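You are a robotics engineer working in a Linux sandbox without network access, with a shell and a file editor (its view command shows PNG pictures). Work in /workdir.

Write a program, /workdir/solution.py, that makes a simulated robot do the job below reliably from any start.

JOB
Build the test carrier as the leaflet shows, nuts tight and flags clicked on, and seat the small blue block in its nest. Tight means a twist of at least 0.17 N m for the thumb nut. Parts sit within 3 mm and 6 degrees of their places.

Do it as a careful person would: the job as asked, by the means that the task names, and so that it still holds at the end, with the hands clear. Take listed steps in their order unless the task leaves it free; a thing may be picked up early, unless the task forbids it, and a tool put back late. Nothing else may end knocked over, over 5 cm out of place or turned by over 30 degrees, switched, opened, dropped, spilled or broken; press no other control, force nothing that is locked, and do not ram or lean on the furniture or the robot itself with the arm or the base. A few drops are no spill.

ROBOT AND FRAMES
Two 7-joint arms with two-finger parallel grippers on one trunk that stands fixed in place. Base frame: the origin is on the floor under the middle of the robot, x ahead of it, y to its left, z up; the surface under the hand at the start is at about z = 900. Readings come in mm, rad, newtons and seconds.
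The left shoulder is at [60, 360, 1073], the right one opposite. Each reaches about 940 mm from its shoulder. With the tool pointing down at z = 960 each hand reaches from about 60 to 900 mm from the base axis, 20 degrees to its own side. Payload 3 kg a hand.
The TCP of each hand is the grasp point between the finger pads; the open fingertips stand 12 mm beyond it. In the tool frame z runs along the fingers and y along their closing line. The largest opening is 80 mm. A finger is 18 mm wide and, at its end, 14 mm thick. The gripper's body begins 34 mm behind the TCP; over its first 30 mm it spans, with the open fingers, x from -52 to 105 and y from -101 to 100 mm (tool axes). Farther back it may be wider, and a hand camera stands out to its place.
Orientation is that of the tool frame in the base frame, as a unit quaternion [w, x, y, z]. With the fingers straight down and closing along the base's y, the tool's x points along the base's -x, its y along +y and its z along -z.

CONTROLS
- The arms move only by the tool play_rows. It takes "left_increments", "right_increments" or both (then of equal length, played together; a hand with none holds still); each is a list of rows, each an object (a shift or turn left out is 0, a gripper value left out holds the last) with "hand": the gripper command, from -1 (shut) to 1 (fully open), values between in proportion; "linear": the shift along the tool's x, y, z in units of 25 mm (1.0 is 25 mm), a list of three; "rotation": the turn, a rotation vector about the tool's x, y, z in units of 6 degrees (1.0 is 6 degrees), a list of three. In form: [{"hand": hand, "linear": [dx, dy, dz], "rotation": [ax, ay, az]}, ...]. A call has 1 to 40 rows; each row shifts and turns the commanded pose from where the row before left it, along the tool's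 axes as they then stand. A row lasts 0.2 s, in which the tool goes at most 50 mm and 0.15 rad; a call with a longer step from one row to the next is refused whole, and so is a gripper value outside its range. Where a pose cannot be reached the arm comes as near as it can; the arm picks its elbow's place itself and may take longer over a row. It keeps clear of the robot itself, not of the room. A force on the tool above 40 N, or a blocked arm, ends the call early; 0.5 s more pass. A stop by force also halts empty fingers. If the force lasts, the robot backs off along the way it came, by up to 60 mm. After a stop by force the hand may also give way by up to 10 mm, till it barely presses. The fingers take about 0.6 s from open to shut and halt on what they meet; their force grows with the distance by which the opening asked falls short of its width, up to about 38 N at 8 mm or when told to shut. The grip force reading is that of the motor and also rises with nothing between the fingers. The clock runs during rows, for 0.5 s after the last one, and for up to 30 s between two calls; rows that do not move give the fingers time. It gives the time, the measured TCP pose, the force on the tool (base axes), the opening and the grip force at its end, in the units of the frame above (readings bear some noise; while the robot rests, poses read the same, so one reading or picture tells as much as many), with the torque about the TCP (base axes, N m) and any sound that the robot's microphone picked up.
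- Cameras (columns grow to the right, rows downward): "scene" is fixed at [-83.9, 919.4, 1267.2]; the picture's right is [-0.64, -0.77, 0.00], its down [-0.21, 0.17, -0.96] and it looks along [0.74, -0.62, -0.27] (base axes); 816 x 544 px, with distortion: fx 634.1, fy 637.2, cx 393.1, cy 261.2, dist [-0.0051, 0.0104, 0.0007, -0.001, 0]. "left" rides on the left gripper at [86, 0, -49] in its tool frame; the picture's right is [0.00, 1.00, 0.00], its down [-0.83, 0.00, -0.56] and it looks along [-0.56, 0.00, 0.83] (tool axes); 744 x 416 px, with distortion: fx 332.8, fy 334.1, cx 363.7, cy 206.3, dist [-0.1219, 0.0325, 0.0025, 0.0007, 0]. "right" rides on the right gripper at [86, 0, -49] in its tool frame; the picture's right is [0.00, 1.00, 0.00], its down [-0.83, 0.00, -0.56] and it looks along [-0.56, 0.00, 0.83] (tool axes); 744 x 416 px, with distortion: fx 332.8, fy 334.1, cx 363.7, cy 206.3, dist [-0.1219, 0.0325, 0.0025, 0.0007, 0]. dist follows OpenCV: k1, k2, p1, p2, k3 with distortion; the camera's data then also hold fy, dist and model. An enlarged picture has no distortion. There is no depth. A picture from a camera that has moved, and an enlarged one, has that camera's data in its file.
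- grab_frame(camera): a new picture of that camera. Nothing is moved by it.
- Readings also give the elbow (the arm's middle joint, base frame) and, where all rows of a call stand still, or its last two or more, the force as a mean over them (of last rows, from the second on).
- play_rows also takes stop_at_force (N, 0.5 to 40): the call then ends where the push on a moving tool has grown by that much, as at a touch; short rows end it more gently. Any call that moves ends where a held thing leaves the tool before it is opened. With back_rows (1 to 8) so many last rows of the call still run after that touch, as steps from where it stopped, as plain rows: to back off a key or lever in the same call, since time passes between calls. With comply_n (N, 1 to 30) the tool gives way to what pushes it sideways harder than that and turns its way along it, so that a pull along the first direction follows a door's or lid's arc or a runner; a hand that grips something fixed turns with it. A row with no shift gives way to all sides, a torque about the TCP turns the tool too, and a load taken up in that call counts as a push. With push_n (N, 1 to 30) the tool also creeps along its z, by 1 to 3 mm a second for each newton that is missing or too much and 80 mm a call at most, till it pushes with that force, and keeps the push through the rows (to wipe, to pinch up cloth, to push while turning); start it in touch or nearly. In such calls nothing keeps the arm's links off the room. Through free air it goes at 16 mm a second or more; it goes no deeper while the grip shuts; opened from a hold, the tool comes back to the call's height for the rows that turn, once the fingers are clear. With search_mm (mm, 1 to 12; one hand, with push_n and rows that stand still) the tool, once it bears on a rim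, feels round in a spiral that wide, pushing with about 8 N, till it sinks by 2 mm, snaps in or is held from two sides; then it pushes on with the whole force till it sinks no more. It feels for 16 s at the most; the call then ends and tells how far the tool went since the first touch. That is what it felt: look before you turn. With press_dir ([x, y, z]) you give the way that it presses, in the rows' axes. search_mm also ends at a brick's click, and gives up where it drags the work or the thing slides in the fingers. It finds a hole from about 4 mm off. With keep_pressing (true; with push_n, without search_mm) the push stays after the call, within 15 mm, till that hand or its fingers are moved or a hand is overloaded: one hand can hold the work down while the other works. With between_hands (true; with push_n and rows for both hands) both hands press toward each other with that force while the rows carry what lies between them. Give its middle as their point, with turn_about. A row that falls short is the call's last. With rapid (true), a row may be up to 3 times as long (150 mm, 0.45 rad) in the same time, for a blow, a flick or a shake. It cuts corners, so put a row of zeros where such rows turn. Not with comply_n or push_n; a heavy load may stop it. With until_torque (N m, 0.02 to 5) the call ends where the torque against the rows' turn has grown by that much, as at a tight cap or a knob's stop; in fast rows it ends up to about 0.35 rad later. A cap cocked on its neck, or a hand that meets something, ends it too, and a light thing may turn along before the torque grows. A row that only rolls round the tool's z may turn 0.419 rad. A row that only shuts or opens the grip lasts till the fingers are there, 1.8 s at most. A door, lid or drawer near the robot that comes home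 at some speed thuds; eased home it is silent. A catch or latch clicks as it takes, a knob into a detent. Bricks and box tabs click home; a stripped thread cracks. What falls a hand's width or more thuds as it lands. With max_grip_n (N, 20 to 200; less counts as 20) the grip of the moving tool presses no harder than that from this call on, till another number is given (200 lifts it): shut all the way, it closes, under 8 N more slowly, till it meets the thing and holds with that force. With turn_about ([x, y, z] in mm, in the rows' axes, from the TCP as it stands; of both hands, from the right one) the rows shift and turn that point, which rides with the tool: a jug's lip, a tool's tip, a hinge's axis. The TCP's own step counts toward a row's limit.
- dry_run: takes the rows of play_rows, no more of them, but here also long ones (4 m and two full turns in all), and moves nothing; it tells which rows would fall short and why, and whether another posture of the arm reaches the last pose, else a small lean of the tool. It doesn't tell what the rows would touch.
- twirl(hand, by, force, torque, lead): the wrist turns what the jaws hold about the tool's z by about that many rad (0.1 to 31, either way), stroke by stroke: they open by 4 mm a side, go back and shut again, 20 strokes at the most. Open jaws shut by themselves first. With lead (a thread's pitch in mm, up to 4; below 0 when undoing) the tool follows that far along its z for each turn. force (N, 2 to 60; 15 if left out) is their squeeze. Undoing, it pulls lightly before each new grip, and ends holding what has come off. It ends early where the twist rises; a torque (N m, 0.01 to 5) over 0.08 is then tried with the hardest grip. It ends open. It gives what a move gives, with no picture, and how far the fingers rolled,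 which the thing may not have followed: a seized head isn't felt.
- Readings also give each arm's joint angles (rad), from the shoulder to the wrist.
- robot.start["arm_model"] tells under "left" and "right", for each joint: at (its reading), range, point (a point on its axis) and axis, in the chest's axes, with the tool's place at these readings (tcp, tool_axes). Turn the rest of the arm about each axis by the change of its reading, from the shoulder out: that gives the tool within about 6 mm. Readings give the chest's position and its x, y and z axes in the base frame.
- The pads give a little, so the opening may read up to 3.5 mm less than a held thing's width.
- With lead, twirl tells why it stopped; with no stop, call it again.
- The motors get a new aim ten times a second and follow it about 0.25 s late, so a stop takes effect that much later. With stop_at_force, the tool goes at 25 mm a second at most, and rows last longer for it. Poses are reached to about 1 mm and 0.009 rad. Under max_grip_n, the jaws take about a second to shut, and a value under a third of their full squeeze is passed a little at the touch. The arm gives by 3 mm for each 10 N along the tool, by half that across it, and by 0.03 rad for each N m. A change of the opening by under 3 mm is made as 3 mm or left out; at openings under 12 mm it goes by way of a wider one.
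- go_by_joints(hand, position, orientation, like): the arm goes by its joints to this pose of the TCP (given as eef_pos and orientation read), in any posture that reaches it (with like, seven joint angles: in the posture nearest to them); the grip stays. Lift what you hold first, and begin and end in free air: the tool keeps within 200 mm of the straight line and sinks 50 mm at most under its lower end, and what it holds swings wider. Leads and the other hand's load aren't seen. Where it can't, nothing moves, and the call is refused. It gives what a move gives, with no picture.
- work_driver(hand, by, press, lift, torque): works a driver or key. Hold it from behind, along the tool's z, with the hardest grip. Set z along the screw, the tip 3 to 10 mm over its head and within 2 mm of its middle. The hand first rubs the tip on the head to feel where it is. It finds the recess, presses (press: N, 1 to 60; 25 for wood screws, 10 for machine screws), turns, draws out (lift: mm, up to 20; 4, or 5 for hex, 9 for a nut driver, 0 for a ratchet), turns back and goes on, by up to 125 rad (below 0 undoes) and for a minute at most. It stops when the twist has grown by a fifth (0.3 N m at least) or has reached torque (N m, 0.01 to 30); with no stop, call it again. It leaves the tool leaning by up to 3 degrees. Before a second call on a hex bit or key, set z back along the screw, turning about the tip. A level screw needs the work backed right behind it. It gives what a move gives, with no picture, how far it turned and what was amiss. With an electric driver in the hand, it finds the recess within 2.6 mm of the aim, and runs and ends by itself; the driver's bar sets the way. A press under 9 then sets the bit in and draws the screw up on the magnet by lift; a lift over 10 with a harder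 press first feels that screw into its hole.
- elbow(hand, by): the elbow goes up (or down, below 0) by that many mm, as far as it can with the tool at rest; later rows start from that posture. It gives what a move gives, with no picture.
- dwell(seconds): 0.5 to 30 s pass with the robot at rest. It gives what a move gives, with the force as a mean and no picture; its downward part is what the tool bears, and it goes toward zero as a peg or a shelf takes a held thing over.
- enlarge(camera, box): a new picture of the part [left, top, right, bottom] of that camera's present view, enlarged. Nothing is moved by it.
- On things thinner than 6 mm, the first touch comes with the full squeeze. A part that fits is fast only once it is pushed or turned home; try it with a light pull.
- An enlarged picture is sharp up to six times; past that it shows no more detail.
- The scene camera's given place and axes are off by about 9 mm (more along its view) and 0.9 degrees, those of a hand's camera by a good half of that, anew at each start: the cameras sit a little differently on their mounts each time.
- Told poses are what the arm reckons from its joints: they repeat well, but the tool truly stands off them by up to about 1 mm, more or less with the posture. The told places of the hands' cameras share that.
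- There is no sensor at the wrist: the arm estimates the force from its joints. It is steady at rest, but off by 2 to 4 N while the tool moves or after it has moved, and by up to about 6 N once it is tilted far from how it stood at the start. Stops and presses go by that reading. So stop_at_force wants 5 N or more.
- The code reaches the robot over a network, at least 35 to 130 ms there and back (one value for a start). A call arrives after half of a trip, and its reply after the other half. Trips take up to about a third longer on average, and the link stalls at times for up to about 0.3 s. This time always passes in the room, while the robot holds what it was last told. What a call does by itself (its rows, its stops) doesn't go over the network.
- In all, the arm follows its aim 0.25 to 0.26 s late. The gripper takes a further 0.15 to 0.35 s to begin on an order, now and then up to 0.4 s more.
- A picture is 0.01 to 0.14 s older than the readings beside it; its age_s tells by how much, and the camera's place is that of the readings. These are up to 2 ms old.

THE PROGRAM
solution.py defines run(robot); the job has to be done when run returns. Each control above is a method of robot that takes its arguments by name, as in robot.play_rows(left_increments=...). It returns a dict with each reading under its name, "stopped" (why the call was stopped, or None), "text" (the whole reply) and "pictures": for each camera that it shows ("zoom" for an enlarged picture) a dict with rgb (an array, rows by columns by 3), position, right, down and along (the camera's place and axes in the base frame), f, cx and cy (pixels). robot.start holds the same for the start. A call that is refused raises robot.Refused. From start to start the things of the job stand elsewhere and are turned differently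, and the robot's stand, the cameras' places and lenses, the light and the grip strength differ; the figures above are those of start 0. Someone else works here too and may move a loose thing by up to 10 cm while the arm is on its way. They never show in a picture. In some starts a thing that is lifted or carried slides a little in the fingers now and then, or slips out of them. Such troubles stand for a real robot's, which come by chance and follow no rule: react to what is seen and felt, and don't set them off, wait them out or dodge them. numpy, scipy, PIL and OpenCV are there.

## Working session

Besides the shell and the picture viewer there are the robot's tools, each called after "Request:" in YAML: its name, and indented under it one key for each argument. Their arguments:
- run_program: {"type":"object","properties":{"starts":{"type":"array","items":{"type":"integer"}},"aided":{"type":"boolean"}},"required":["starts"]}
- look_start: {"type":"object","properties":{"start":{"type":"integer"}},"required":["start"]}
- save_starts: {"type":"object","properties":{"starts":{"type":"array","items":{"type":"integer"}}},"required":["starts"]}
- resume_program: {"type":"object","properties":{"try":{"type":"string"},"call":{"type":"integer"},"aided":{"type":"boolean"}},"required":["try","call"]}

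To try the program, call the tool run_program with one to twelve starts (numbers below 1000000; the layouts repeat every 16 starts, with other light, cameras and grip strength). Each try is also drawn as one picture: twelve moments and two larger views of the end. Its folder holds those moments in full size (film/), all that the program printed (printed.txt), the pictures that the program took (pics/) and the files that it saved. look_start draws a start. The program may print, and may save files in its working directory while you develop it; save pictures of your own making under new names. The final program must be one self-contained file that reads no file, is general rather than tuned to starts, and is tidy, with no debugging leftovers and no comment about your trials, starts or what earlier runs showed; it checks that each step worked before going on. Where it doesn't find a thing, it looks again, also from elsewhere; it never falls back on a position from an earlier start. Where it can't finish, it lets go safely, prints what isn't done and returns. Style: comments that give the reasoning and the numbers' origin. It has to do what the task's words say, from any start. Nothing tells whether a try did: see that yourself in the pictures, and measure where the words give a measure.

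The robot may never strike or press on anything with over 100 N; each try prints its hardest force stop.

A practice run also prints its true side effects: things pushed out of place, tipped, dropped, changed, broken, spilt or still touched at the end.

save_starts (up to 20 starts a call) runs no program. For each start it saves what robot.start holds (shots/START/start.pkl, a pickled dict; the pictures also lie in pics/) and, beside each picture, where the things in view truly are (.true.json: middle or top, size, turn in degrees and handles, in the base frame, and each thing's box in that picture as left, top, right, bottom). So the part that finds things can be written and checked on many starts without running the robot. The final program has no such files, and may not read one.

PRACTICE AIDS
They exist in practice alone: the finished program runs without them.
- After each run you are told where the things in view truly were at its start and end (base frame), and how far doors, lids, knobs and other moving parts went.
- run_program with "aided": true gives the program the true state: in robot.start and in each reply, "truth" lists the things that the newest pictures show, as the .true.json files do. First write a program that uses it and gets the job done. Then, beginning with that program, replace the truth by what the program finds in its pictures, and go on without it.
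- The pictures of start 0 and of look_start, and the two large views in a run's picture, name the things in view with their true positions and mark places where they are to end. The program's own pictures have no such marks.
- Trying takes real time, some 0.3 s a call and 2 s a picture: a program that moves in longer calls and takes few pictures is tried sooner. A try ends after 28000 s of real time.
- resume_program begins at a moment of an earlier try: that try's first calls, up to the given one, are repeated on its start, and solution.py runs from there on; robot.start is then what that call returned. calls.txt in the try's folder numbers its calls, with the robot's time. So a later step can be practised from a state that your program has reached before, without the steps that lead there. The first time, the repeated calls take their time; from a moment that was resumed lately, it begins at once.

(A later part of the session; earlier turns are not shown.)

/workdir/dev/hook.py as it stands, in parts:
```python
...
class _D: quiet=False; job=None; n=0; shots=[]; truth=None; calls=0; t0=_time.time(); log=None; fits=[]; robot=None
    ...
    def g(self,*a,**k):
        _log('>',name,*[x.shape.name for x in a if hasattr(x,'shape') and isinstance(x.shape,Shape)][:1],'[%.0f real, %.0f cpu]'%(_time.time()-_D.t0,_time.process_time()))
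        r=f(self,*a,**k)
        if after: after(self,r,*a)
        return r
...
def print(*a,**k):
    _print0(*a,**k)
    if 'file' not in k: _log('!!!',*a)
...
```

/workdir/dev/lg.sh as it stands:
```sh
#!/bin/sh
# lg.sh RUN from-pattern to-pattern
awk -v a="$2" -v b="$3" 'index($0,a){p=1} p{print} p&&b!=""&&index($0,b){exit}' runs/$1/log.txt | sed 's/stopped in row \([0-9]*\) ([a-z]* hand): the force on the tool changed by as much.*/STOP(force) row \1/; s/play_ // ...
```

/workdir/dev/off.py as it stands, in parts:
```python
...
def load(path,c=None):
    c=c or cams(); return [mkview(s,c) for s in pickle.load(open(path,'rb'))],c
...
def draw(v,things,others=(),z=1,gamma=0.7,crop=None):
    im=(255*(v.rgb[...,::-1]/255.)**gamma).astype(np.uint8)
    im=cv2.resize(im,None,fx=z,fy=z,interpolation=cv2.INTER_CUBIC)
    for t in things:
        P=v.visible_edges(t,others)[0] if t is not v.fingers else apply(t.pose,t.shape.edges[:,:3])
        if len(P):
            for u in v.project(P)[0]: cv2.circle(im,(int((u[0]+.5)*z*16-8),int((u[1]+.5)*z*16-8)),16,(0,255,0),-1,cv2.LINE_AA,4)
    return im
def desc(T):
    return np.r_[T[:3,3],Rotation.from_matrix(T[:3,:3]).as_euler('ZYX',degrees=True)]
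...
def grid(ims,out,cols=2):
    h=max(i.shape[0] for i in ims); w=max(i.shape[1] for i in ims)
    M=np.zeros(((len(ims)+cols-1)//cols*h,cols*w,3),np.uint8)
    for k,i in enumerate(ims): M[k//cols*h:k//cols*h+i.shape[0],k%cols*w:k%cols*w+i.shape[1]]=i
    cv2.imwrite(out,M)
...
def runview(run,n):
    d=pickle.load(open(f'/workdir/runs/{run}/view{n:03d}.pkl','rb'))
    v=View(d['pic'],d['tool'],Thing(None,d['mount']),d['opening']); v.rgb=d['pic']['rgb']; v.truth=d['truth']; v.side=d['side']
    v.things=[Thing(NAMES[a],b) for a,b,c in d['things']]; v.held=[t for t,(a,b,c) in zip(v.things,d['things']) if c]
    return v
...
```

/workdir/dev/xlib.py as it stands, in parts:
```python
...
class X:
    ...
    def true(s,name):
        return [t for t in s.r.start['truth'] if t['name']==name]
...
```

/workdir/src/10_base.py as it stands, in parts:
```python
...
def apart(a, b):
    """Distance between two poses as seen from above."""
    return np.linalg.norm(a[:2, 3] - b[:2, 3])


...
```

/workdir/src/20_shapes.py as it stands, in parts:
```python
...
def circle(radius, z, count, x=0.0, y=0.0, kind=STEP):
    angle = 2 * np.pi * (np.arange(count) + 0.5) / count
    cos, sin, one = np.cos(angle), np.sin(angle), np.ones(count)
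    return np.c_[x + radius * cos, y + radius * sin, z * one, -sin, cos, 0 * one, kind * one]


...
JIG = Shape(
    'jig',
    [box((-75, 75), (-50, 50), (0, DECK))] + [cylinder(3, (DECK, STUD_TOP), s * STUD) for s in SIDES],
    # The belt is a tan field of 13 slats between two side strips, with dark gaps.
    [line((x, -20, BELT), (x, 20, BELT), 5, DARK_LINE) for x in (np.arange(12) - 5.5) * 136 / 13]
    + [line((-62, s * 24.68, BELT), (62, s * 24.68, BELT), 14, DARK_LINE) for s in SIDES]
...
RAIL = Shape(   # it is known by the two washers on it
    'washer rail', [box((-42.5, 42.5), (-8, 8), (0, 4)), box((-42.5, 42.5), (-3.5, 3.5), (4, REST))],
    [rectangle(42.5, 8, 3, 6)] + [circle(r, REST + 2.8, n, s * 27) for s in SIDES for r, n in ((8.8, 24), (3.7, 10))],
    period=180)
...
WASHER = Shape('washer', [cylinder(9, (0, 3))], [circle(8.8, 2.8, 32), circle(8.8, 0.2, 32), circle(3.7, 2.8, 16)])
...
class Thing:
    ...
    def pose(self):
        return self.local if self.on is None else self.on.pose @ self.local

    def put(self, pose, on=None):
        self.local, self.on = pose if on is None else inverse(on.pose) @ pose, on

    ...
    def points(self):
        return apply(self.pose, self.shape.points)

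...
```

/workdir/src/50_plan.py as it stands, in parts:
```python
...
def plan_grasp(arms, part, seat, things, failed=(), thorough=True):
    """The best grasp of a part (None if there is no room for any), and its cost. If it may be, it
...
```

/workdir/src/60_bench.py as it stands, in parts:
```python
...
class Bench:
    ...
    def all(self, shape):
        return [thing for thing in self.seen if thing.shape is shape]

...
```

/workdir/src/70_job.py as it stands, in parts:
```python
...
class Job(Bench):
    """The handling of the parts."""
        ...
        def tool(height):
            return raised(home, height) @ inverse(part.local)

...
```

View /tmp/g.png

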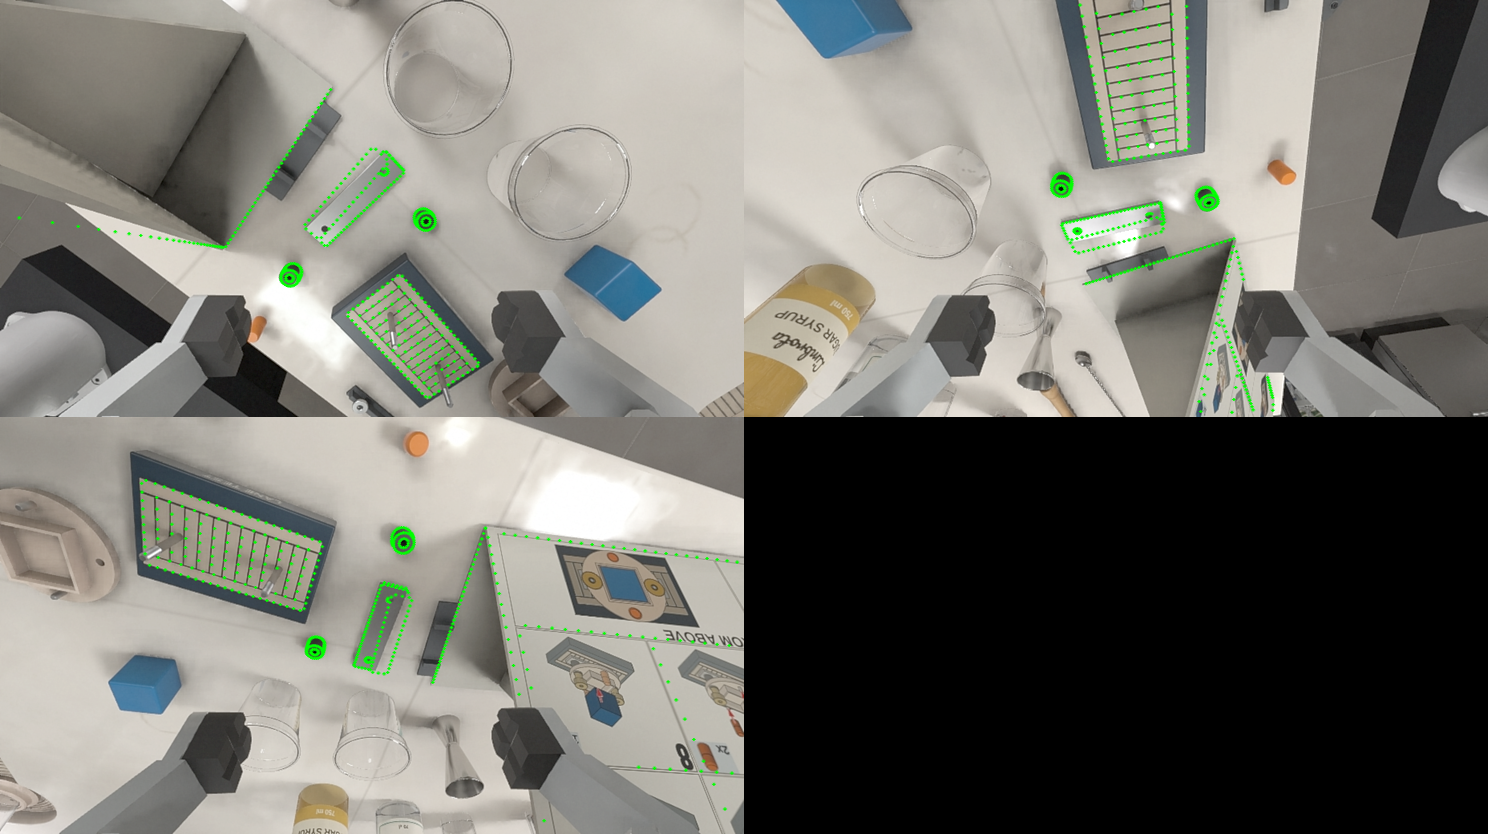

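```bash
cd /workdir; export OMP_NUM_THREADS=1 OPENBLAS_NUM_THREADS=1; cat > /tmp/a.py <<'E'
exec(open('/workdir/dev/off.py').read())
for n in (0,2,8,10,11,12,15,27,125):
    v=runview('021_start37',n)
    print(n,[(t['name'],t['centre'],t['yaw'],t.get('tilt')) for t in (v.truth or []) if 'bracket' in t['name'] or 'rest' in t['name']], sorted({t['name'] for t in v.truth or []}))
E
python /tmp/a.py; ls runs/021_start37/film; sed -n 30,40p runs/021_start37/calls.txt | cut -c1-200; python - <<'E'
import json
for c in ('scene','left','right'):
    print(c,[(t['name'],t['centre'],t.get('size')) for t in json.load(open(f'/workdir/shots/5/pics/000_{c}.true.json'))['things']])
E
```

```text
0 [('belt bracket', [630.0, 209.0, 915.0], 2.0, 0), ('parts rest', [630.0, 209.0, 906.0], 2.0, 0), ('parts rest', [464.0, 1.0, 906.0], -2.0, 0)] ['belt bracket', 'belt jig', 'carrier leaflet', 'carrier puck', 'parts rest', 'plastic cup', 'sensor flag', 'small block', 'spacer', 'thumb nut', 'washer']
2 [('belt bracket', [630.0, 209.0, 915.0], 2.0, 0), ('parts rest', [630.0, 209.0, 906.0], 2.0, 0), ('parts rest', [464.0, 1.0, 906.0], -2.0, 0)] ['belt bracket', 'belt jig', 'carrier puck', 'parts rest', 'plastic cup', 'sensor flag', 'small block', 'spacer', 'thumb nut', 'washer']
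8 [('belt bracket', [630.0, 209.0, 915.0], 2.0, 0), ('parts rest', [464.0, 1.0, 906.0], -2.0, 0), ('parts rest', [630.0, 209.0, 906.0], 2.0, 0)] ['belt bracket', 'belt jig', 'carrier puck', 'parts rest', 'plastic cup', 'sensor flag', 'small block', 'spacer', 'thumb nut', 'washer']
10 [('belt bracket', [630.0, 209.0, 915.0], 2.0, 0), ('parts rest', [630.0, 209.0, 906.0], 2.0, 0)] ['belt bracket', 'belt jig', 'carrier puck', 'parts rest', 'plastic cup', 'sensor flag', 'small block', 'spacer', 'spirit measure', 'thumb nut', 'washer']
11 [('belt bracket', [630.0, 209.0, 915.0], 2.0, 0), ('parts rest', [630.0, 209.0, 906.0], 2.0, 0)] ['belt bracket', 'belt jig', 'carrier puck', 'parts rest', 'plastic cup', 'sensor flag', 'small block', 'spacer', 'spirit measure', 'thumb nut', 'washer']
12 [] []
15 [] []
27 [] []
125 [] []
00_0s.png
01_26s.png
02_77s.png
03_117s.png
04_154s.png
05_207s.png
06_277s.png
07_359s.png
08_451s.png
09_568s.png
10_762s.png
11_944s.png
30 77.0 s play_rows
31 77.0 s enlarge
32 78.3 s play_rows
33 79.7 s play_rows
34 81.4 s play_rows
35 85.6 s play_rows
36 86.9 s play_rows
37 95.6 s play_rows
38 97.3 s play_rows
39 97.4 s enlarge
40 103.6 s play_rows
scene [('belt jig', [571.0, 53.0, 935.0], [150.0, 100.0, 71.0]), ('belt bracket', [630.0, 209.0, 915.0], [108.0, 28.0, 5.0]), ('carrier puck', [615.0, -105.0, 912.0], [101.0, 101.0, 24.0]), ('spacer', [531.0, 191.0, 908.0], [18.0, 17.0, 16.0]), ('washer', [465.0, 28.0, 914.0], [18.0, 17.0, 3.0]), ('spacer', [665.0, 134.0, 908.0], [18.0, 17.0, 16.0]), ('washer', [464.0, -26.0, 914.0], [18.0, 17.0, 3.0]), ('small block', [749.0, -37.0, 922.0], [45.0, 45.0, 45.0]), ('thumb nut', [641.0, -265.0, 913.0], [25.0, 24.0, 27.0]), ('sensor flag', [461.0, 176.0, 913.0], [15.0, 15.0, 26.0]), ('thumb nut', [476.0, -85.0,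 913.0], [25.0, 24.0, 27.0]), ('sensor flag', [575.0, -259.0, 913.0], [15.0, 15.0, 26.0]), ('carrier leaflet', [571.0, 476.0, 1033.0], [420.0, 193.0, 265.0]), ('parts rest', [630.0, 209.0, 906.0], [100.0, 20.0, 13.0]), ('spirit measure', [760.0, 330.0, 944.0], [44.0, 42.0, 88.0]), ('plastic cup', [750.0, 220.0, 938.0], [82.0, 80.0, 75.0])]
left [('belt jig', [571.0, 53.0, 935.0], [150.0, 100.0, 71.0]), ('belt bracket', [630.0, 209.0, 915.0], [108.0, 28.0, 5.0]), ('carrier puck', [615.0, -105.0, 912.0], [101.0, 101.0, 24.0]), ('spacer', [531.0, 191.0, 908.0], [18.0, 17.0, 16.0]), ('washer', [465.0, 28.0, 914.0], [18.0, 17.0, 3.0]), ('spacer', [665.0, 134.0, 908.0], [18.0, 17.0, 16.0]), ('washer', [464.0, -26.0, 914.0], [18.0, 17.0, 3.0]), ('small block', [749.0, -37.0, 922.0], [45.0, 45.0, 45.0]), ('thumb nut', [641.0, -265.0, 913.0], [25.0, 24.0, 27.0]), ('sensor flag', [461.0, 176.0, 913.0], [15.0, 15.0, 26.0]), ('thumb nut', [476.0, -85.0, 913.0], [25.0, 24.0, 27.0]), ('sensor flag', [575.0, -259.0, 913.0], [15.0, 15.0, 26.0]), ('carrier leaflet', [571.0, 476.0, 1033.0], [420.0, 193.0, 265.0]), ('parts rest', [630.0, 209.0, 906.0], [100.0, 20.0, 13.0]), ('spirit measure', [760.0, 330.0, 944.0], [44.0, 42.0, 88.0]), ('plastic cup', [750.0, 220.0, 938.0], [82.0, 80.0, 75.0])]
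right [('belt jig', [571.0, 53.0, 935.0], [150.0, 100.0, 71.0]), ('belt bracket', [630.0, 209.0, 915.0], [108.0, 28.0, 5.0]), ('carrier puck', [615.0, -105.0, 912.0], [101.0, 101.0, 24.0]), ('spacer', [531.0, 191.0, 908.0], [18.0, 17.0, 16.0]), ('washer', [465.0, 28.0, 914.0], [18.0, 17.0, 3.0]), ('spacer', [665.0, 134.0, 908.0], [18.0, 17.0, 16.0]), ('washer', [464.0, -26.0, 914.0], [18.0, 17.0, 3.0]), ('small block', [749.0, -37.0, 922.0], [45.0, 45.0, 45.0]), ('thumb nut', [641.0, -265.0, 913.0], [25.0, 24.0, 27.0]), ('sensor flag', [461.0, 176.0, 913.0], [15.0, 15.0, 26.0]), ('thumb nut', [476.0, -85.0, 913.0], [25.0, 24.0, 27.0]), ('sensor flag', [575.0, -259.0, 913.0], [15.0, 15.0, 26.0]), ('carrier leaflet', [571.0, 476.0, 1033.0], [420.0, 193.0, 265.0]), ('parts rest', [630.0, 209.0, 906.0], [100.0, 20.0, 13.0]), ('spirit measure', [760.0, 330.0, 944.0], [44.0, 42.0, 88.0]), ('plastic cup', [750.0, 220.0, 938.0], [82.0, 80.0, 75.0])]
```

```bash
cd /workdir; python - <<'E'
import cv2,numpy as np
ims=[cv2.imread(f'runs/021_start37/film/{n}.png') for n in ('01_26s','02_77s','03_117s','04_154s')]
print(ims[0].shape)
cv2.imwrite('/tmp/g.png',np.vstack([np.hstack(ims[:2]),np.hstack(ims[2:])]))
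E
python - <<'E'
import pickle
for n in (11,12,13):
    d=pickle.load(open(f'/workdir/runs/021_start37/view{n:03d}.pkl','rb')); print(n,type(d['truth']), d['truth'] and len(d['truth']))
E
ls runs/021_start37/pics | head -30
```

```text
(400, 640, 3)
11 <class 'list'> 16
12 <class 'list'> []
13 <class 'list'> []
000_left.json
000_left.png
000_right.json
000_right.png
000_scene.json
000_scene.png
006_zoom.json
006_zoom.png
008_zoom.json
008_zoom.png
011_zoom.json
011_zoom.png
013_zoom.json
013_zoom.png
017_zoom.json
017_zoom.png
019_zoom.json
019_zoom.png
022_zoom.json
022_zoom.png
024_zoom.json
024_zoom.png
027_zoom.json
027_zoom.png
031_zoom.json
031_zoom.png
035_zoom.json
035_zoom.png
040_zoom.json
040_zoom.png
```

View /tmp/g.png

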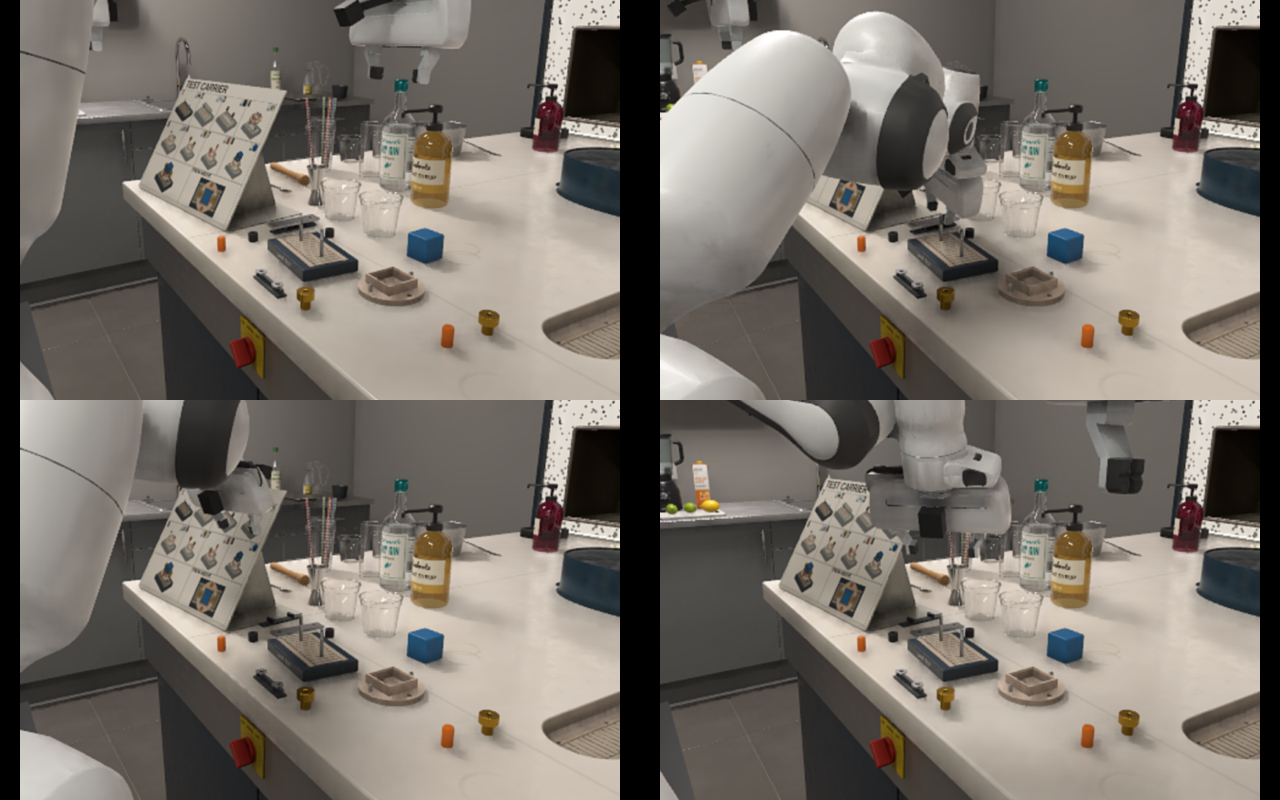

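```bash
cd /workdir; for s in 40 46; do echo == $s; W=200 dev/lg.sh 021_start$s "> pick washer" "> search" | cut -c1-200 | head -90 | tail -42; done
```

```text
== 40
 #161 t335 l n5 stop6 [613.1 242.5 976.3 -26.4 -12.2 0.8] F [-1.5, 0.1, -0.3] w 16.8 (2s) 
 #162 t336 l n2 stop10 [613.4 242.5 972.3 -26.4 -12.2 0.8] F [-0.3, -0.6, 0.9] w 16.8 (2s) 
 #163 t337 l n1 hand27 [613.3 242.5 972.4 -26.4 -12.2 0.8] F [-0.5, -0.6, 0.6] w 26.8 (2s) 
 #164 t339 l n5 [613.1 242.7 1010. -26.5 -12.2 0.8] F [-0.3, -0.3, -1.3] w 26.8 (2s) 
> inspect washer [551 real, 29 cpu]
 #165 look 47 left
 fit v47 0.85 jig [618.1 201.7 899.9 96.7 -0. -0. ] ERR [0.1 0.7 0.4] yaw 0.7 tt 0; bracket [618. 201.6 923.8 96.8 -0. -0. ] ERR [0. -0.4 0.3] yaw 0.8 tt 0; puck [618. 202. 944.6 97.1 -0. -0. ] ERR [-
 fit v47 0.85 washer [613.2 241.3 954. -23.3 0. 0.4] ERR [-0.8 0.3 0.5] yaw 0.0 tt 0;
> pick washer [553 real, 29 cpu]
> choose_grasp washer [553 real, 29 cpu]
 grasp left yaw 285 bends [0. 0. 0. 0. 0. 0. 0.] room 13.3 cost 0.1
 #166 t341 l n5 hand33 [512.2 279.3 1008.3 -19.6 -0.1 -0.1] F [-0.5, -0.2, 1.5] w 32.8 (2s) 
 #167 look 48 left
 fit v48 0.98 jig [617.4 202.2 899.9 96.3 -0. -0. ] ERR [-0.6 1.2 0.4] yaw 0.3 tt 0;
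 fit v48 0.78 washer [512.1 280.3 913. 0. -0. -0. ] ERR [0.1 0.3 0.5] yaw 0.0 tt 0;
 #168 t342 l n3 hand33 [512.4 279.4 1008.4 -19.6 -0.1 -0.1] F [-0.5, 0.0, 1.4] w 32.8 (1s) 
 #169 t346 l n15 stop10 [512.4 279.7 937.8 -19.6 -0.1 -0.1] F [-2.6, -0.1, -0.1] w 32.8 (3s) 
 #170 look 49 left
 fit v49 0.91 washer [512.2 280.4 913. 0. -0. -0. ] ERR [0.2 0.4 0.5] yaw 0.0 tt 0;
 #171 t347 l n3 [511.8 280.3 937.7 -20. -0. 0.2] F [-1.4, -0.1, 0.0] w 32.8 (1s) 
 #172 t349 l n4 stop10 [511.9 280.5 921.6 -20. -0. 0.2] F [-0.6, -0.4, 2.2] w 32.8 (1s) 
 #173 t350 l n1 hand0 [512. 280.5 921.6 -20. -0. 0.2] F [-0.5, -0.1, 2.0] w 16.5 (1s) 
 #174 t354 l n19 stop15 [511.6 280.2 1009.6 -20. -0. 0.3] F [-1.0, 0.4, -0.2] w 16.5 (6s) 
 #175 look 50 left
 hold v50 0.96 moved [-0.07 -0.13 -0.4 0.03 0.71 0. ] [511.5 280.1 1001. -0. -0.1 0.7] ERR [-0.5 0.1 0.5] yaw -0.0 tt 0
> place washer [573 real, 29 cpu]
 #176 t357 l n7 [622. 163.4 1007. -19.4 -0.4 -0.3] F [0.6, 1.1, -0.8] w 16.5 (4s) 
 #177 look 51 left
 fit v51 0.76 jig [618.1 201.7 899.9 96.8 -0. -0. ] ERR [0.1 0.7 0.4] yaw 0.8 tt 0; bracket [618. 201.6 923.7 96.9 -0. -0. ] ERR [0. -0.4 0.2] yaw 0.9 tt 0; puck [618. 202. 944.5 97.2 -0. -0. ] ERR [-
 hold v51 1.00 moved [0.13 0.02 -0.04 0.06 -0.07 -0. ] [621.8 163.4 998.4 -8.7 0.4 0.1] ERR [-0.1 0.4 -0.1] yaw 0.0 tt 1
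 #178 t359 l n6 [623.3 162.6 983.4 -18.8 -0.3 -0.2] F [-1.0, -0.4, 0.5] w 16.5 (3s) 
 #179 t360 l n3 [622.4 162.2 981.8 -18.8 -0.8 0.1] F [-0.6, -1.0, -0.3] w 16.5 (2s) 
 #180 t362 l n5 stop6 [622.4 162.1 975.5 -18.8 -0.8 0.1] F [-1.5, -0.7, 0.7] w 16.5 (2s) 
 #181 t363 l n3 stop10 [623.1 161.8 968.6 -18.8 -0.8 0.1] F [-1.0, -2.0, 1.0] w 16.5 (2s) 
 #182 t364 l n1 hand27 [623.1 161.9 968.7 -18.8 -0.8 0.1] F [-1.1, -1.9, 1.2] w 27.6 (1s) 
 #183 t366 l n5 [622.3 161.6 1008.7 -18.7 -0.8 0.1] F [0.3, 0.5, -1.2] w 27.6 (2s) 
> inspect washer [592 real, 29 cpu]
 #184 look 52 left
 fit v52 0.77 jig [618.1 201.7 900. 96.8 -0. -0. ] ERR [0.1 0.7 0.5] yaw 0.8 tt 0; bracket [618.1 201.5 923.8 96.8 -0. -0. ] ERR [0.1 -0.5 0.3] yaw 0.8 tt 0; puck [618. 202. 944.6 97.1 -0. -0. ] ERR [
 fit v52 0.00 washer [622.8 162. 953. -8.2 -0. 0. ] ERR [-0.2 1. -0.5] yaw -0.0 tt 0;
> relocate washer [593 real, 29 cpu]
> search [593 real, 29 cpu]
== 46
 #145 t316 l n5 stop6 [481.1 174.8 976.5 -31. 36.4 0.4] F [0.1, -1.1, 1.3] w 16.8 (3s) 
 #146 t317 l n1 stop10 [481.2 174.8 975.8 -31.1 36.5 0.3] F [1.0, -1.1, 1.0] w 16.8 (2s) 
 #147 t318 l n1 hand27 [481.2 174.7 975.8 -31. 36.4 0.4] F [1.0, -0.9, 1.1] w 26.9 (2s) 
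 #148 t320 l n5 [481.1 175. 1009. -31.1 36.4 0.4] F [-0.2, 0.4, -1.0] w 26.9 (1s) 
> inspect washer [500 real, 29 cpu]
 #149 look 38 left
 fit v38 0.93 jig [474.4 139.4 899.7 79.7 -0. -0. ] ERR [0.4 0.4 0.2] yaw -0.3 tt 0; bracket [474.5 139.6 923.3 79.9 -0. -0. ] ERR [0.5 0.6 -0.2] yaw -0.1 tt 0; puck [474.4 139.6 944.7 79.8 -0. -0. ] 
 fit v38 0.74 washer [481.5 178.4 953.4 4.7 0. 0.1] ERR [-0.5 0.4 -0.1] yaw -0.0 tt 0;
> pick washer [502 real, 30 cpu]
> choose_grasp washer [502 real, 30 cpu]
 grasp left yaw 255 bends [0. 0. 0. 0. 0. 0. 0.] room 2.6 cost 11.1
 #150 t329 l n8 hand33 [365.7 77.8 1009.9 -17.2 -0.2 0. ] F [0.5, 0.9, -0.8] w 32.9 (7s) 
 #151 look 39 left
 fit v39 1.00 jig [473.7 138.3 899.7 79.8 -0. -0. ] ERR [-0.3 -0.7 0.2] yaw -0.2 tt 0;
 fit v39 0.76 washer [365.6 77.1 913. 0. -0. -0. ] ERR [-0.4 0.1 0.5] yaw 0.0 tt 0;
 #152 t330 l n3 hand33 [365.8 77.8 1009.8 -17.3 -0.2 0. ] F [0.6, 0.8, -0.8] w 32.9 (1s) 
 #153 t334 l n15 stop10 [365.7 76.9 938.7 -17.2 -0.2 0. ] F [-0.5, -0.5, 0.7] w 32.9 (3s) 
 #154 look 40 left
 fit v40 0.81 washer [365.8 77.2 913. 0. -0. 0. ] ERR [-0.2 0.2 0.5] yaw 0.0 tt 0;
 #155 t335 l n3 [365.4 77.1 938.1 -17.1 -0.2 0. ] F [-1.0, -0.3, 0.6] w 32.9 (1s) 
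 #156 t337 l n4 stop10 [365.5 77. 922. -17.1 -0.2 0. ] F [-0.2, 0.4, 0.1] w 32.9 (1s) 
 #157 t338 l n1 hand0 [365.5 77.1 922. -17.2 -0.2 0. ] F [-0.2, 0.2, 0.1] w 16.8 (1s) 
 #158 t342 l n19 stop15 [365.7 77.6 1008.9 -17.2 -0.2 0. ] F [-0.3, -1.3, -2.0] w 16.8 (5s) 
 #159 look 41 left
 hold v41 0.96 moved [0.01 -0.04 0. 0.08 0.27 0. ] [365.7 77.6 999.9 0. 0. 0.1] ERR [0.7 0.6 -0.6] yaw 0.0 tt 1
> place washer [547 real, 36 cpu]
 #160 t344 l n5 [467.3 98.9 1009.5 -22.7 -0.1 0.1] F [0.8, 0.2, 0.0] w 16.8 (3s) 
 #161 look 42 left
 fit v42 0.79 jig [474.5 138.8 899.9 79.6 -0. -0. ] ERR [0.5 -0.2 0.4] yaw -0.4 tt 0; bracket [474.7 139. 923.4 79.9 -0. -0. ] ERR [0.7 0. -0.1] yaw -0.1 tt 0; puck [474.6 139. 944.8 79.7 -0. -0. ] ER
 hold v42 0.98 moved [-0.01 0.02 0. 0.23 0.18 -0. ] [467.3 98.9 1000.5 4.6 0.1 0.4] ERR [0.3 -0.1 -0. ] yaw -0.0 tt 1
 #162 t346 l n6 [467.7 99.6 985.1 -22.8 -0.1 0.1] F [0.0, 0.5, 0.8] w 16.8 (2s) 
 #163 t348 l n3 [467. 99.1 983.1 -22.7 -0.4 0.4] F [0.7, 0.1, 1.4] w 16.8 (2s) 
 #164 t349 l n5 stop6 [467. 99. 976.3 -22.7 -0.4 0.4] F [0.1, -0.2, 0.0] w 16.8 (2s) 
 #165 t350 l n3 stop10 [466.9 98.8 968.8 -22.7 -0.4 0.4] F [0.9, 0.1, -0.1] w 16.8 (3s) 
 #166 t352 l n1 hand27 [466.9 98.8 968.8 -22.7 -0.4 0.4] F [1.0, 0.0, -0.1] w 26.9 (2s) 
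 #167 t353 l n5 [467.9 99. 1008.8 -22.8 -0.4 0.4] F [-0.3, -0.1, -1.7] w 26.9 (1s) 
> inspect washer [563 real, 36 cpu]
 #168 look 43 left
 fit v43 0.82 jig [474.4 138.9 899.9 79.7 -0. -0. ] ERR [0.4 -0.1 0.4] yaw -0.3 tt 0; bracket [474.5 139.1 923.4 80. -0. -0. ] ERR [0.5 0.1 -0.1] yaw 0.0 tt 0; puck [474.5 139. 944.8 79.9 -0. -0. ] ER
 fit v43 0.00 washer [467.3 99.5 952.9 4.7 -0. 0. ] ERR [0.3 0.5 -0.6] yaw 0.0 tt 0;
> relocate washer [565 real, 37 cpu]
> search [565 real, 37 cpu]
```

```bash
cd /workdir; export OMP_NUM_THREADS=1 OPENBLAS_NUM_THREADS=1; cat > /tmp/a.py <<'E'
exec(open('/workdir/dev/off.py').read())
vs=[runview('021_start40',52),runview('021_start46',43),runview('021_start40',47),runview('021_start46',38)]
grid([draw(v,[t for t in v.things if t.shape is WASHER],v.things) for v in vs],'/tmp/g.png')
E
python /tmp/a.py; for s in 39 42 33; do echo == $s; W=200 dev/lg.sh 021_start$s "> pick washer" "Stopped" | grep -v "fit v" | cut -c1-200 | head -40; done
```

```text
== 39
> pick washer [470 real, 31 cpu]
> choose_grasp washer [470 real, 31 cpu]
> pick washer [497 real, 52 cpu]
> choose_grasp washer [497 real, 52 cpu]
!!! Setback: there is no room to grasp the washer.
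> pick washer [530 real, 66 cpu]
> choose_grasp washer [530 real, 66 cpu]
> pick washer [568 real, 86 cpu]
> choose_grasp washer [568 real, 86 cpu]
!!! Setback: there is no room to grasp the washer.
> pick washer [596 real, 99 cpu]
> choose_grasp washer [596 real, 99 cpu]
> pick washer [663 real, 123 cpu]
> choose_grasp washer [663 real, 123 cpu]
!!! Setback: there is no room to grasp the washer.
> pick washer [705 real, 138 cpu]
> choose_grasp washer [705 real, 138 cpu]
> pick washer [758 real, 161 cpu]
> choose_grasp washer [758 real, 161 cpu]
!!! Setback: there is no room to grasp the washer.
> pick washer [787 real, 174 cpu]
> choose_grasp washer [787 real, 174 cpu]
> pick washer [840 real, 197 cpu]
> choose_grasp washer [840 real, 197 cpu]
!!! Setback: there is no room to grasp the washer.
> pick washer [868 real, 210 cpu]
> choose_grasp washer [868 real, 210 cpu]
> pick washer [902 real, 231 cpu]
> choose_grasp washer [902 real, 231 cpu]
!!! Setback: there is no room to grasp the washer.
> pick washer [921 real, 242 cpu]
> choose_grasp washer [921 real, 242 cpu]
> pick washer [952 real, 263 cpu]
> choose_grasp washer [952 real, 263 cpu]
!!! Setback: there is no room to grasp the washer.
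> pick washer [972 real, 275 cpu]
> choose_grasp washer [972 real, 275 cpu]
> pick washer [1008 real, 296 cpu]
> choose_grasp washer [1008 real, 296 cpu]
!!! Setback: there is no room to grasp the washer.
== 42
> pick washer [462 real, 29 cpu]
> choose_grasp washer [462 real, 29 cpu]
> pick washer [515 real, 51 cpu]
> choose_grasp washer [515 real, 51 cpu]
!!! Setback: there is no room to grasp the washer.
> pick washer [531 real, 61 cpu]
> choose_grasp washer [531 real, 61 cpu]
> pick washer [591 real, 84 cpu]
> choose_grasp washer [591 real, 84 cpu]
!!! Setback: there is no room to grasp the washer.
> pick washer [627 real, 96 cpu]
> choose_grasp washer [627 real, 96 cpu]
> pick washer [685 real, 119 cpu]
> choose_grasp washer [685 real, 119 cpu]
!!! Setback: there is no room to grasp the washer.
> pick washer [711 real, 131 cpu]
> choose_grasp washer [711 real, 131 cpu]
> pick washer [763 real, 153 cpu]
> choose_grasp washer [763 real, 153 cpu]
!!! Setback: there is no room to grasp the washer.
> pick washer [786 real, 165 cpu]
> choose_grasp washer [786 real, 165 cpu]
> pick washer [830 real, 186 cpu]
> choose_grasp washer [830 real, 186 cpu]
!!! Setback: there is no room to grasp the washer.
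> pick washer [845 real, 196 cpu]
> choose_grasp washer [845 real, 196 cpu]
> pick washer [880 real, 216 cpu]
> choose_grasp washer [880 real, 216 cpu]
!!! Setback: there is no room to grasp the washer.
> pick washer [894 real, 226 cpu]
> choose_grasp washer [894 real, 226 cpu]
> pick washer [929 real, 246 cpu]
> choose_grasp washer [929 real, 246 cpu]
!!! Setback: there is no room to grasp the washer.
> pick washer [945 real, 256 cpu]
> choose_grasp washer [945 real, 256 cpu]
> pick washer [980 real, 277 cpu]
> choose_grasp washer [980 real, 277 cpu]
!!! Setback: there is no room to grasp the washer.
== 33
> pick washer [418 real, 22 cpu]
> choose_grasp washer [418 real, 22 cpu]
 grasp left yaw 270 bends [0. 0. -16. 1.1 0.1 0. 0. ] room 5.1 cost 11.8
 #126 t266 l n5 hand33 [532.3 109. 1009.1 -16.9 -15.8 1.2] F [-1.5, -2.2, -0.5] w 32.6 (6s) 
 #127 look 34 left
 #128 t267 l n3 hand33 [532. 109.1 1008.8 -17. -15.9 1.2] F [-1.8, -1.9, -1.1] w 32.6 (1s) 
 #129 t271 l n15 stop10 [531.9 108.8 937.7 -17. -15.9 1.2] F [0.5, -0.5, 0.7] w 32.6 (3s) 
 #130 look 35 left
 #131 t272 l n3 [531. 109.2 937.6 -17. -15.9 1.2] F [0.4, -0.5, -0.2] w 32.6 (1s) 
 #132 t273 l n4 stop10 [531.3 109.2 921.9 -17. -15.9 1.2] F [-0.7, -0.9, 0.3] w 32.6 (1s) 
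 #133 t275 l n1 hand0 [531.4 109.2 921.9 -17. -15.9 1.2] F [-0.6, -1.1, 0.4] w 16.6 (2s) 
 #134 t279 l n19 stop15 [531.4 108.9 1008.7 -17. -15.9 1.2] F [-0.1, 0.0, -0.2] w 16.6 (5s) 
 #135 look 36 left
 hold v36 0.94 moved [0.08 0.09 0.13 0.34 1.02 -0.1 ] [531.7 106.9 999.8 0.3 -0.8 1.2] ERR [0.7 1.9 0.3] yaw -0.0 tt 0
> place washer [471 real, 31 cpu]
> set_aside washer [471 real, 31 cpu]
!!! Setback: there is no room to set the washer down.
> place washer [479 real, 35 cpu]
> set_aside washer [479 real, 35 cpu]
!!! Setback: there is no room to set the washer down.
> set_aside washer [485 real, 39 cpu]
!!! Setback: there is no room to set the washer down.
> set_aside washer [492 real, 43 cpu]
!!! Setback: there is no room to set the washer down.
> set_aside washer [504 real, 47 cpu]
!!! Setback: there is no room to set the washer down.
> set_aside washer [515 real, 52 cpu]
!!! Setback: there is no room to set the washer down.
> set_aside washer [526 real, 56 cpu]
!!! Setback: there is no room to set the washer down.
> set_aside washer [542 real, 60 cpu]
!!! Setback: there is no room to set the washer down.
> set_aside washer [552 real, 65 cpu]
!!! Setback: there is no room to set the washer down.
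> set_aside washer [566 real, 69 cpu]
!!! Setback: there is no room to set the washer down.
> set_aside washer [578 real, 74 cpu]
!!! Setback: there is no room to set the washer down.
> set_aside washer [592 real, 78 cpu]
!!! Setback: there is no room to set the washer down.
```

View /tmp/g.png

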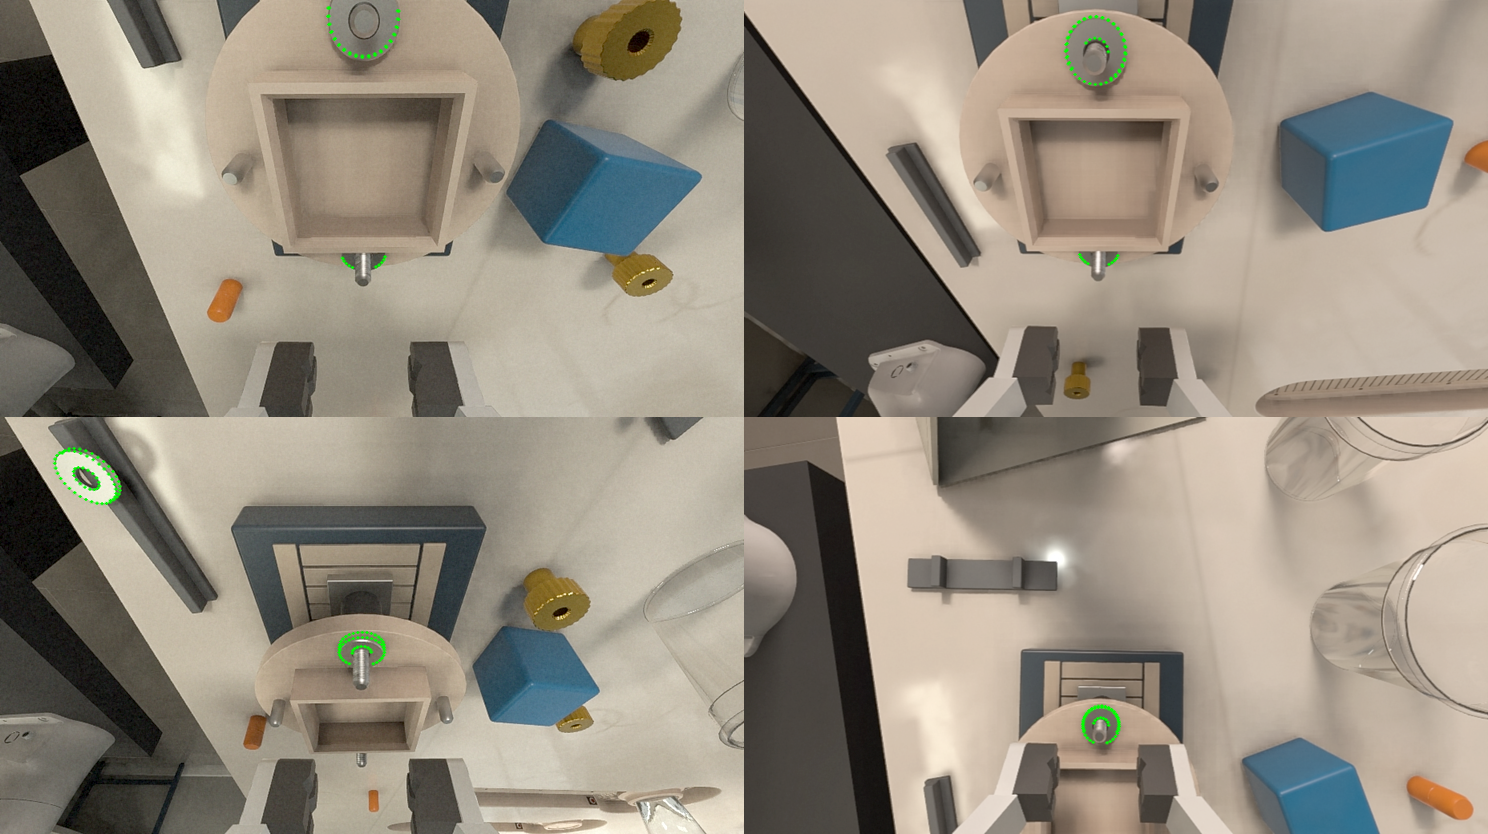

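```bash
cd /workdir; cat dev/t15.py; ls runs/021_start39/view* | tail -1; ls runs/021_start42/view* | tail -1; python - <<'E'
import pickle
d=pickle.load(open('/workdir/shots/7/start.pkl','rb')); print(d.keys())
E
```

```text
exec(open('/workdir/dev/t6.py').read().split("if __name__=='__main__':\n  st")[0])
class R:
    def __init__(s,n): s.start=pickle.load(open(f'shots/{n}/start.pkl','rb'))
for n in map(int,sys.argv[1:]) if sys.argv[1:] else range(16):
    T=world(n); job=Job(R(n)); job.seen=T; arms=job.arms
    V,c=survey(n); V=V[:8]
    for h in c: c[h].local=C[n][h]
    job.bare_spots=Overhead(V,*WORK_AREA,[T[-1]]).bare_spots([t for t in T if t.shape in GRIPS])
    jig=job.all(JIG)[0]; puck=job.all(PUCK)[0]; out=[]; t0=time.time()
    for seat in seats_on(jig,puck):
        part=job.part_for(seat)
        for rep in range(2):
            g,_=plan_grasp(arms,part,seat,T)
            others=Cloud(job.others(part),seat.pose)
            if g is None: out.append(part.shape.name+':NONE'); break
            held=inverse(g.tool)@part.pose; pl,c=plan_placing(g.arm,held,seat,others)
            b=''.join(' %s%.0f'%(k,v) for k,v in zip(('o','sk','t','ln','sh','w','side'),g.bends) if abs(v)>=0.8 and not(k=='o' and part is puck) and not (k=='sk' and not part.shape.period))
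            s='%s %s'%(part.shape.name.split()[-1][:3],g.arm.side[0].upper())+b+(' R%.0f'%g.room if g.room<7 else '')+(' RELAY' if c>RELAY else (' d%.0f'%pl[1] if pl[1]>7 else '')+(' c%.0f'%c if c>12 else ''))
            if len(s)>6: out.append(s)
            if c<=RELAY: break
            old=part.pose; part.local,part.on=held,g.arm; t1=time.time()
            keep=g.arm.readings; g.arm.readings=dict(keep); g.arm.readings[g.arm.side+'_eef_pos']=g.way[-1][:3,3]
            tool,short=plan_staging(arms,part,seat,job.others(part),job.bare_spots); g.arm.readings=keep
            part.put(tool@held); out.append('->%s %.0fs'%(desc(part.pose)[[0,1,3]].round(),time.time()-t1))
        part.put(seat.pose@shift(z=-6*(seat.shape is NUT)),seat.base)
        if seat.shape in (NUT,FLAG):
            a,f,l=job.free_rolls(part,28 if seat.shape is NUT else 37.6,33 if seat.shape is NUT else 2)
            if f-l<280: out.append('%s span %s %.0f..%.0f'%(seat.shape.name[-4:],a.side[0],f,l))
    print(n,'%.0fs'%(time.time()-t0),' | '.join(out),flush=True)
runs/021_start39/view042.pkl
runs/021_start42/view039.pkl
dict_keys(['stopped', 'text', 'clock', 'left_eef_pos', 'left_orientation', 'left_ft_force', 'left_wrist_torque', 'left_width', 'left_finger_force', 'left_joint angles', 'left_elbow', 'right_eef_pos', 'right_orientation', 'right_ft_force', 'right_wrist_torque', 'right_width', 'right_finger_force', 'right_joint angles', 'right_elbow', 'chest position', 'chest axes', 'pictures', 'arm_model'])
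```

```bash
cd /workdir; export OMP_NUM_THREADS=1 OPENBLAS_NUM_THREADS=1; cat >> dev/off.py <<'E'
class FakeRobot:
    def __init__(s,n): s.start=pickle.load(open(f'/workdir/shots/{n%16}/start.pkl','rb'))
def runjob(run,n):
    """A Job with the things as they were known at view n of a run (stack linked to the jig)."""
    v=runview(run,n); job=Job(FakeRobot(int(run.split('start')[1]))); job.seen=v.things; job.jig,=job.all(JIG)
    for t in job.seen:
        if t is not job.jig and t not in v.held and apart(t.pose,job.jig.pose)<45 and t.pose[2,3]>920: t.put(t.pose,job.jig)
    if job.arms[0].side!=v.side: job.arms.reverse()
    a=job.arms[0]; a.camera=v.camera; r=a.readings; r[a.side+'_eef_pos']=v.tool[:3,3]; q=Rotation.from_matrix(v.tool[:3,:3]).as_quat(); r[a.side+'_orientation']=[q[3],*q[:3]]; a.aim=a.pose
    for t in v.held: t.put(t.pose,a)
    return job,v
def top(things,out,x=(330,830),y=(-330,430),k=1.6,extra=()):
    im=np.full((int((x[1]-x[0])*k),int((y[1]-y[0])*k),3),255,np.uint8)
    for t in list(things)+list(extra):
        P=t.points(); P=P[np.argsort(P[:,2])]
        for p in P:
            c=cv2.applyColorMap(np.uint8([[np.clip((p[2]-900)*2.5,0,255)]]),cv2.COLORMAP_JET)[0,0]
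            cv2.circle(im,(int((y[1]-p[1])*k),int((x[1]-p[0])*k)),1,[int(q) for q in c],-1)
    if out: cv2.imwrite(out,im)
    return im
E
cat > /tmp/a.py <<'E'
exec(open('/workdir/dev/off.py').read())
ims=[]
for run,n in (('021_start39',42),('021_start42',39),('021_start33',33),('021_start46',33)):
    job,v=runjob(run,n)
    print(run,[(t.shape.name,desc(t.pose)[:4].round()) for t in job.seen if t.shape in (JIG,RAIL,WASHER)])
    ims.append(top(job.seen,None,k=1))
    for w in job.all(WASHER):
        if w.on: continue
        t0=time.time(); g,c=plan_grasp(job.arms,w,None,job.things)
        print('  ',desc(w.pose)[:3],g and (g.arm.side,g.yaw,g.bends.round(1),round(g.room,1)),round(c,1),'%.0fs'%(time.time()-t0))
grid(ims,'/tmp/g.png')
E
python /tmp/a.py
```

```text
021_start39 [('jig', array([611., 164., 900., 170.])), ('washer rail', array([477., 168., 900.,  77.])), ('washer', array([482., 194., 913.,   0.])), ('washer', array([482., 194., 913.,   0.]))]
   [482.07 193.56 913.  ] None inf 12s
   [482.13 193.56 913.  ] None inf 12s
021_start42 [('jig', array([672.,  74., 900.,  86.])), ('washer rail', array([560., 141., 900.,  87.])), ('washer', array([562., 168., 913.,  -0.])), ('washer', array([561., 169., 913.,  -0.]))]
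   [561.95 168.19 913.  ] None inf 10s
   [561.39 168.56 913.  ] None inf 10s
021_start33 [('jig', array([638.,  49., 900.,  90.])), ('washer rail', array([526.,  79., 900.,  79.])), ('washer', array([520.,  52., 913.,   0.])), ('washer', array([532., 106., 913.,   0.]))]
   [520.35  52.17 913.  ] ('left', 240, array([ 0. ,  0. , 12.2,  1.2,  0. ,  0. ,  0. ]), np.float64(3.5)) 54.7 8s
   [532.09 106.33 913.  ] ('left', 270, array([  0.,   0., -24.,   0.,   0.,   0.,   0.]), np.float64(5.4)) 52.4 1s
021_start46 [('jig', array([474., 138., 900.,  80.])), ('washer rail', array([365., 103., 900.,  92.])), ('washer', array([366.,  77., 913.,   0.])), ('washer', array([366., 131., 913.,   0.]))]
   [366.32  77.25 913.  ] ('left', 255, array([0. , 4.5, 0. , 0. , 0. , 0. , 0. ]), np.float64(7.0)) 40.2 4s
   [366.08 131.16 913.  ] ('left', 255, array([ 0. , -3.8, 38.3,  0. ,  1.5, -0.1,  0. ]), np.float64(3.3)) 64.9 8s
```

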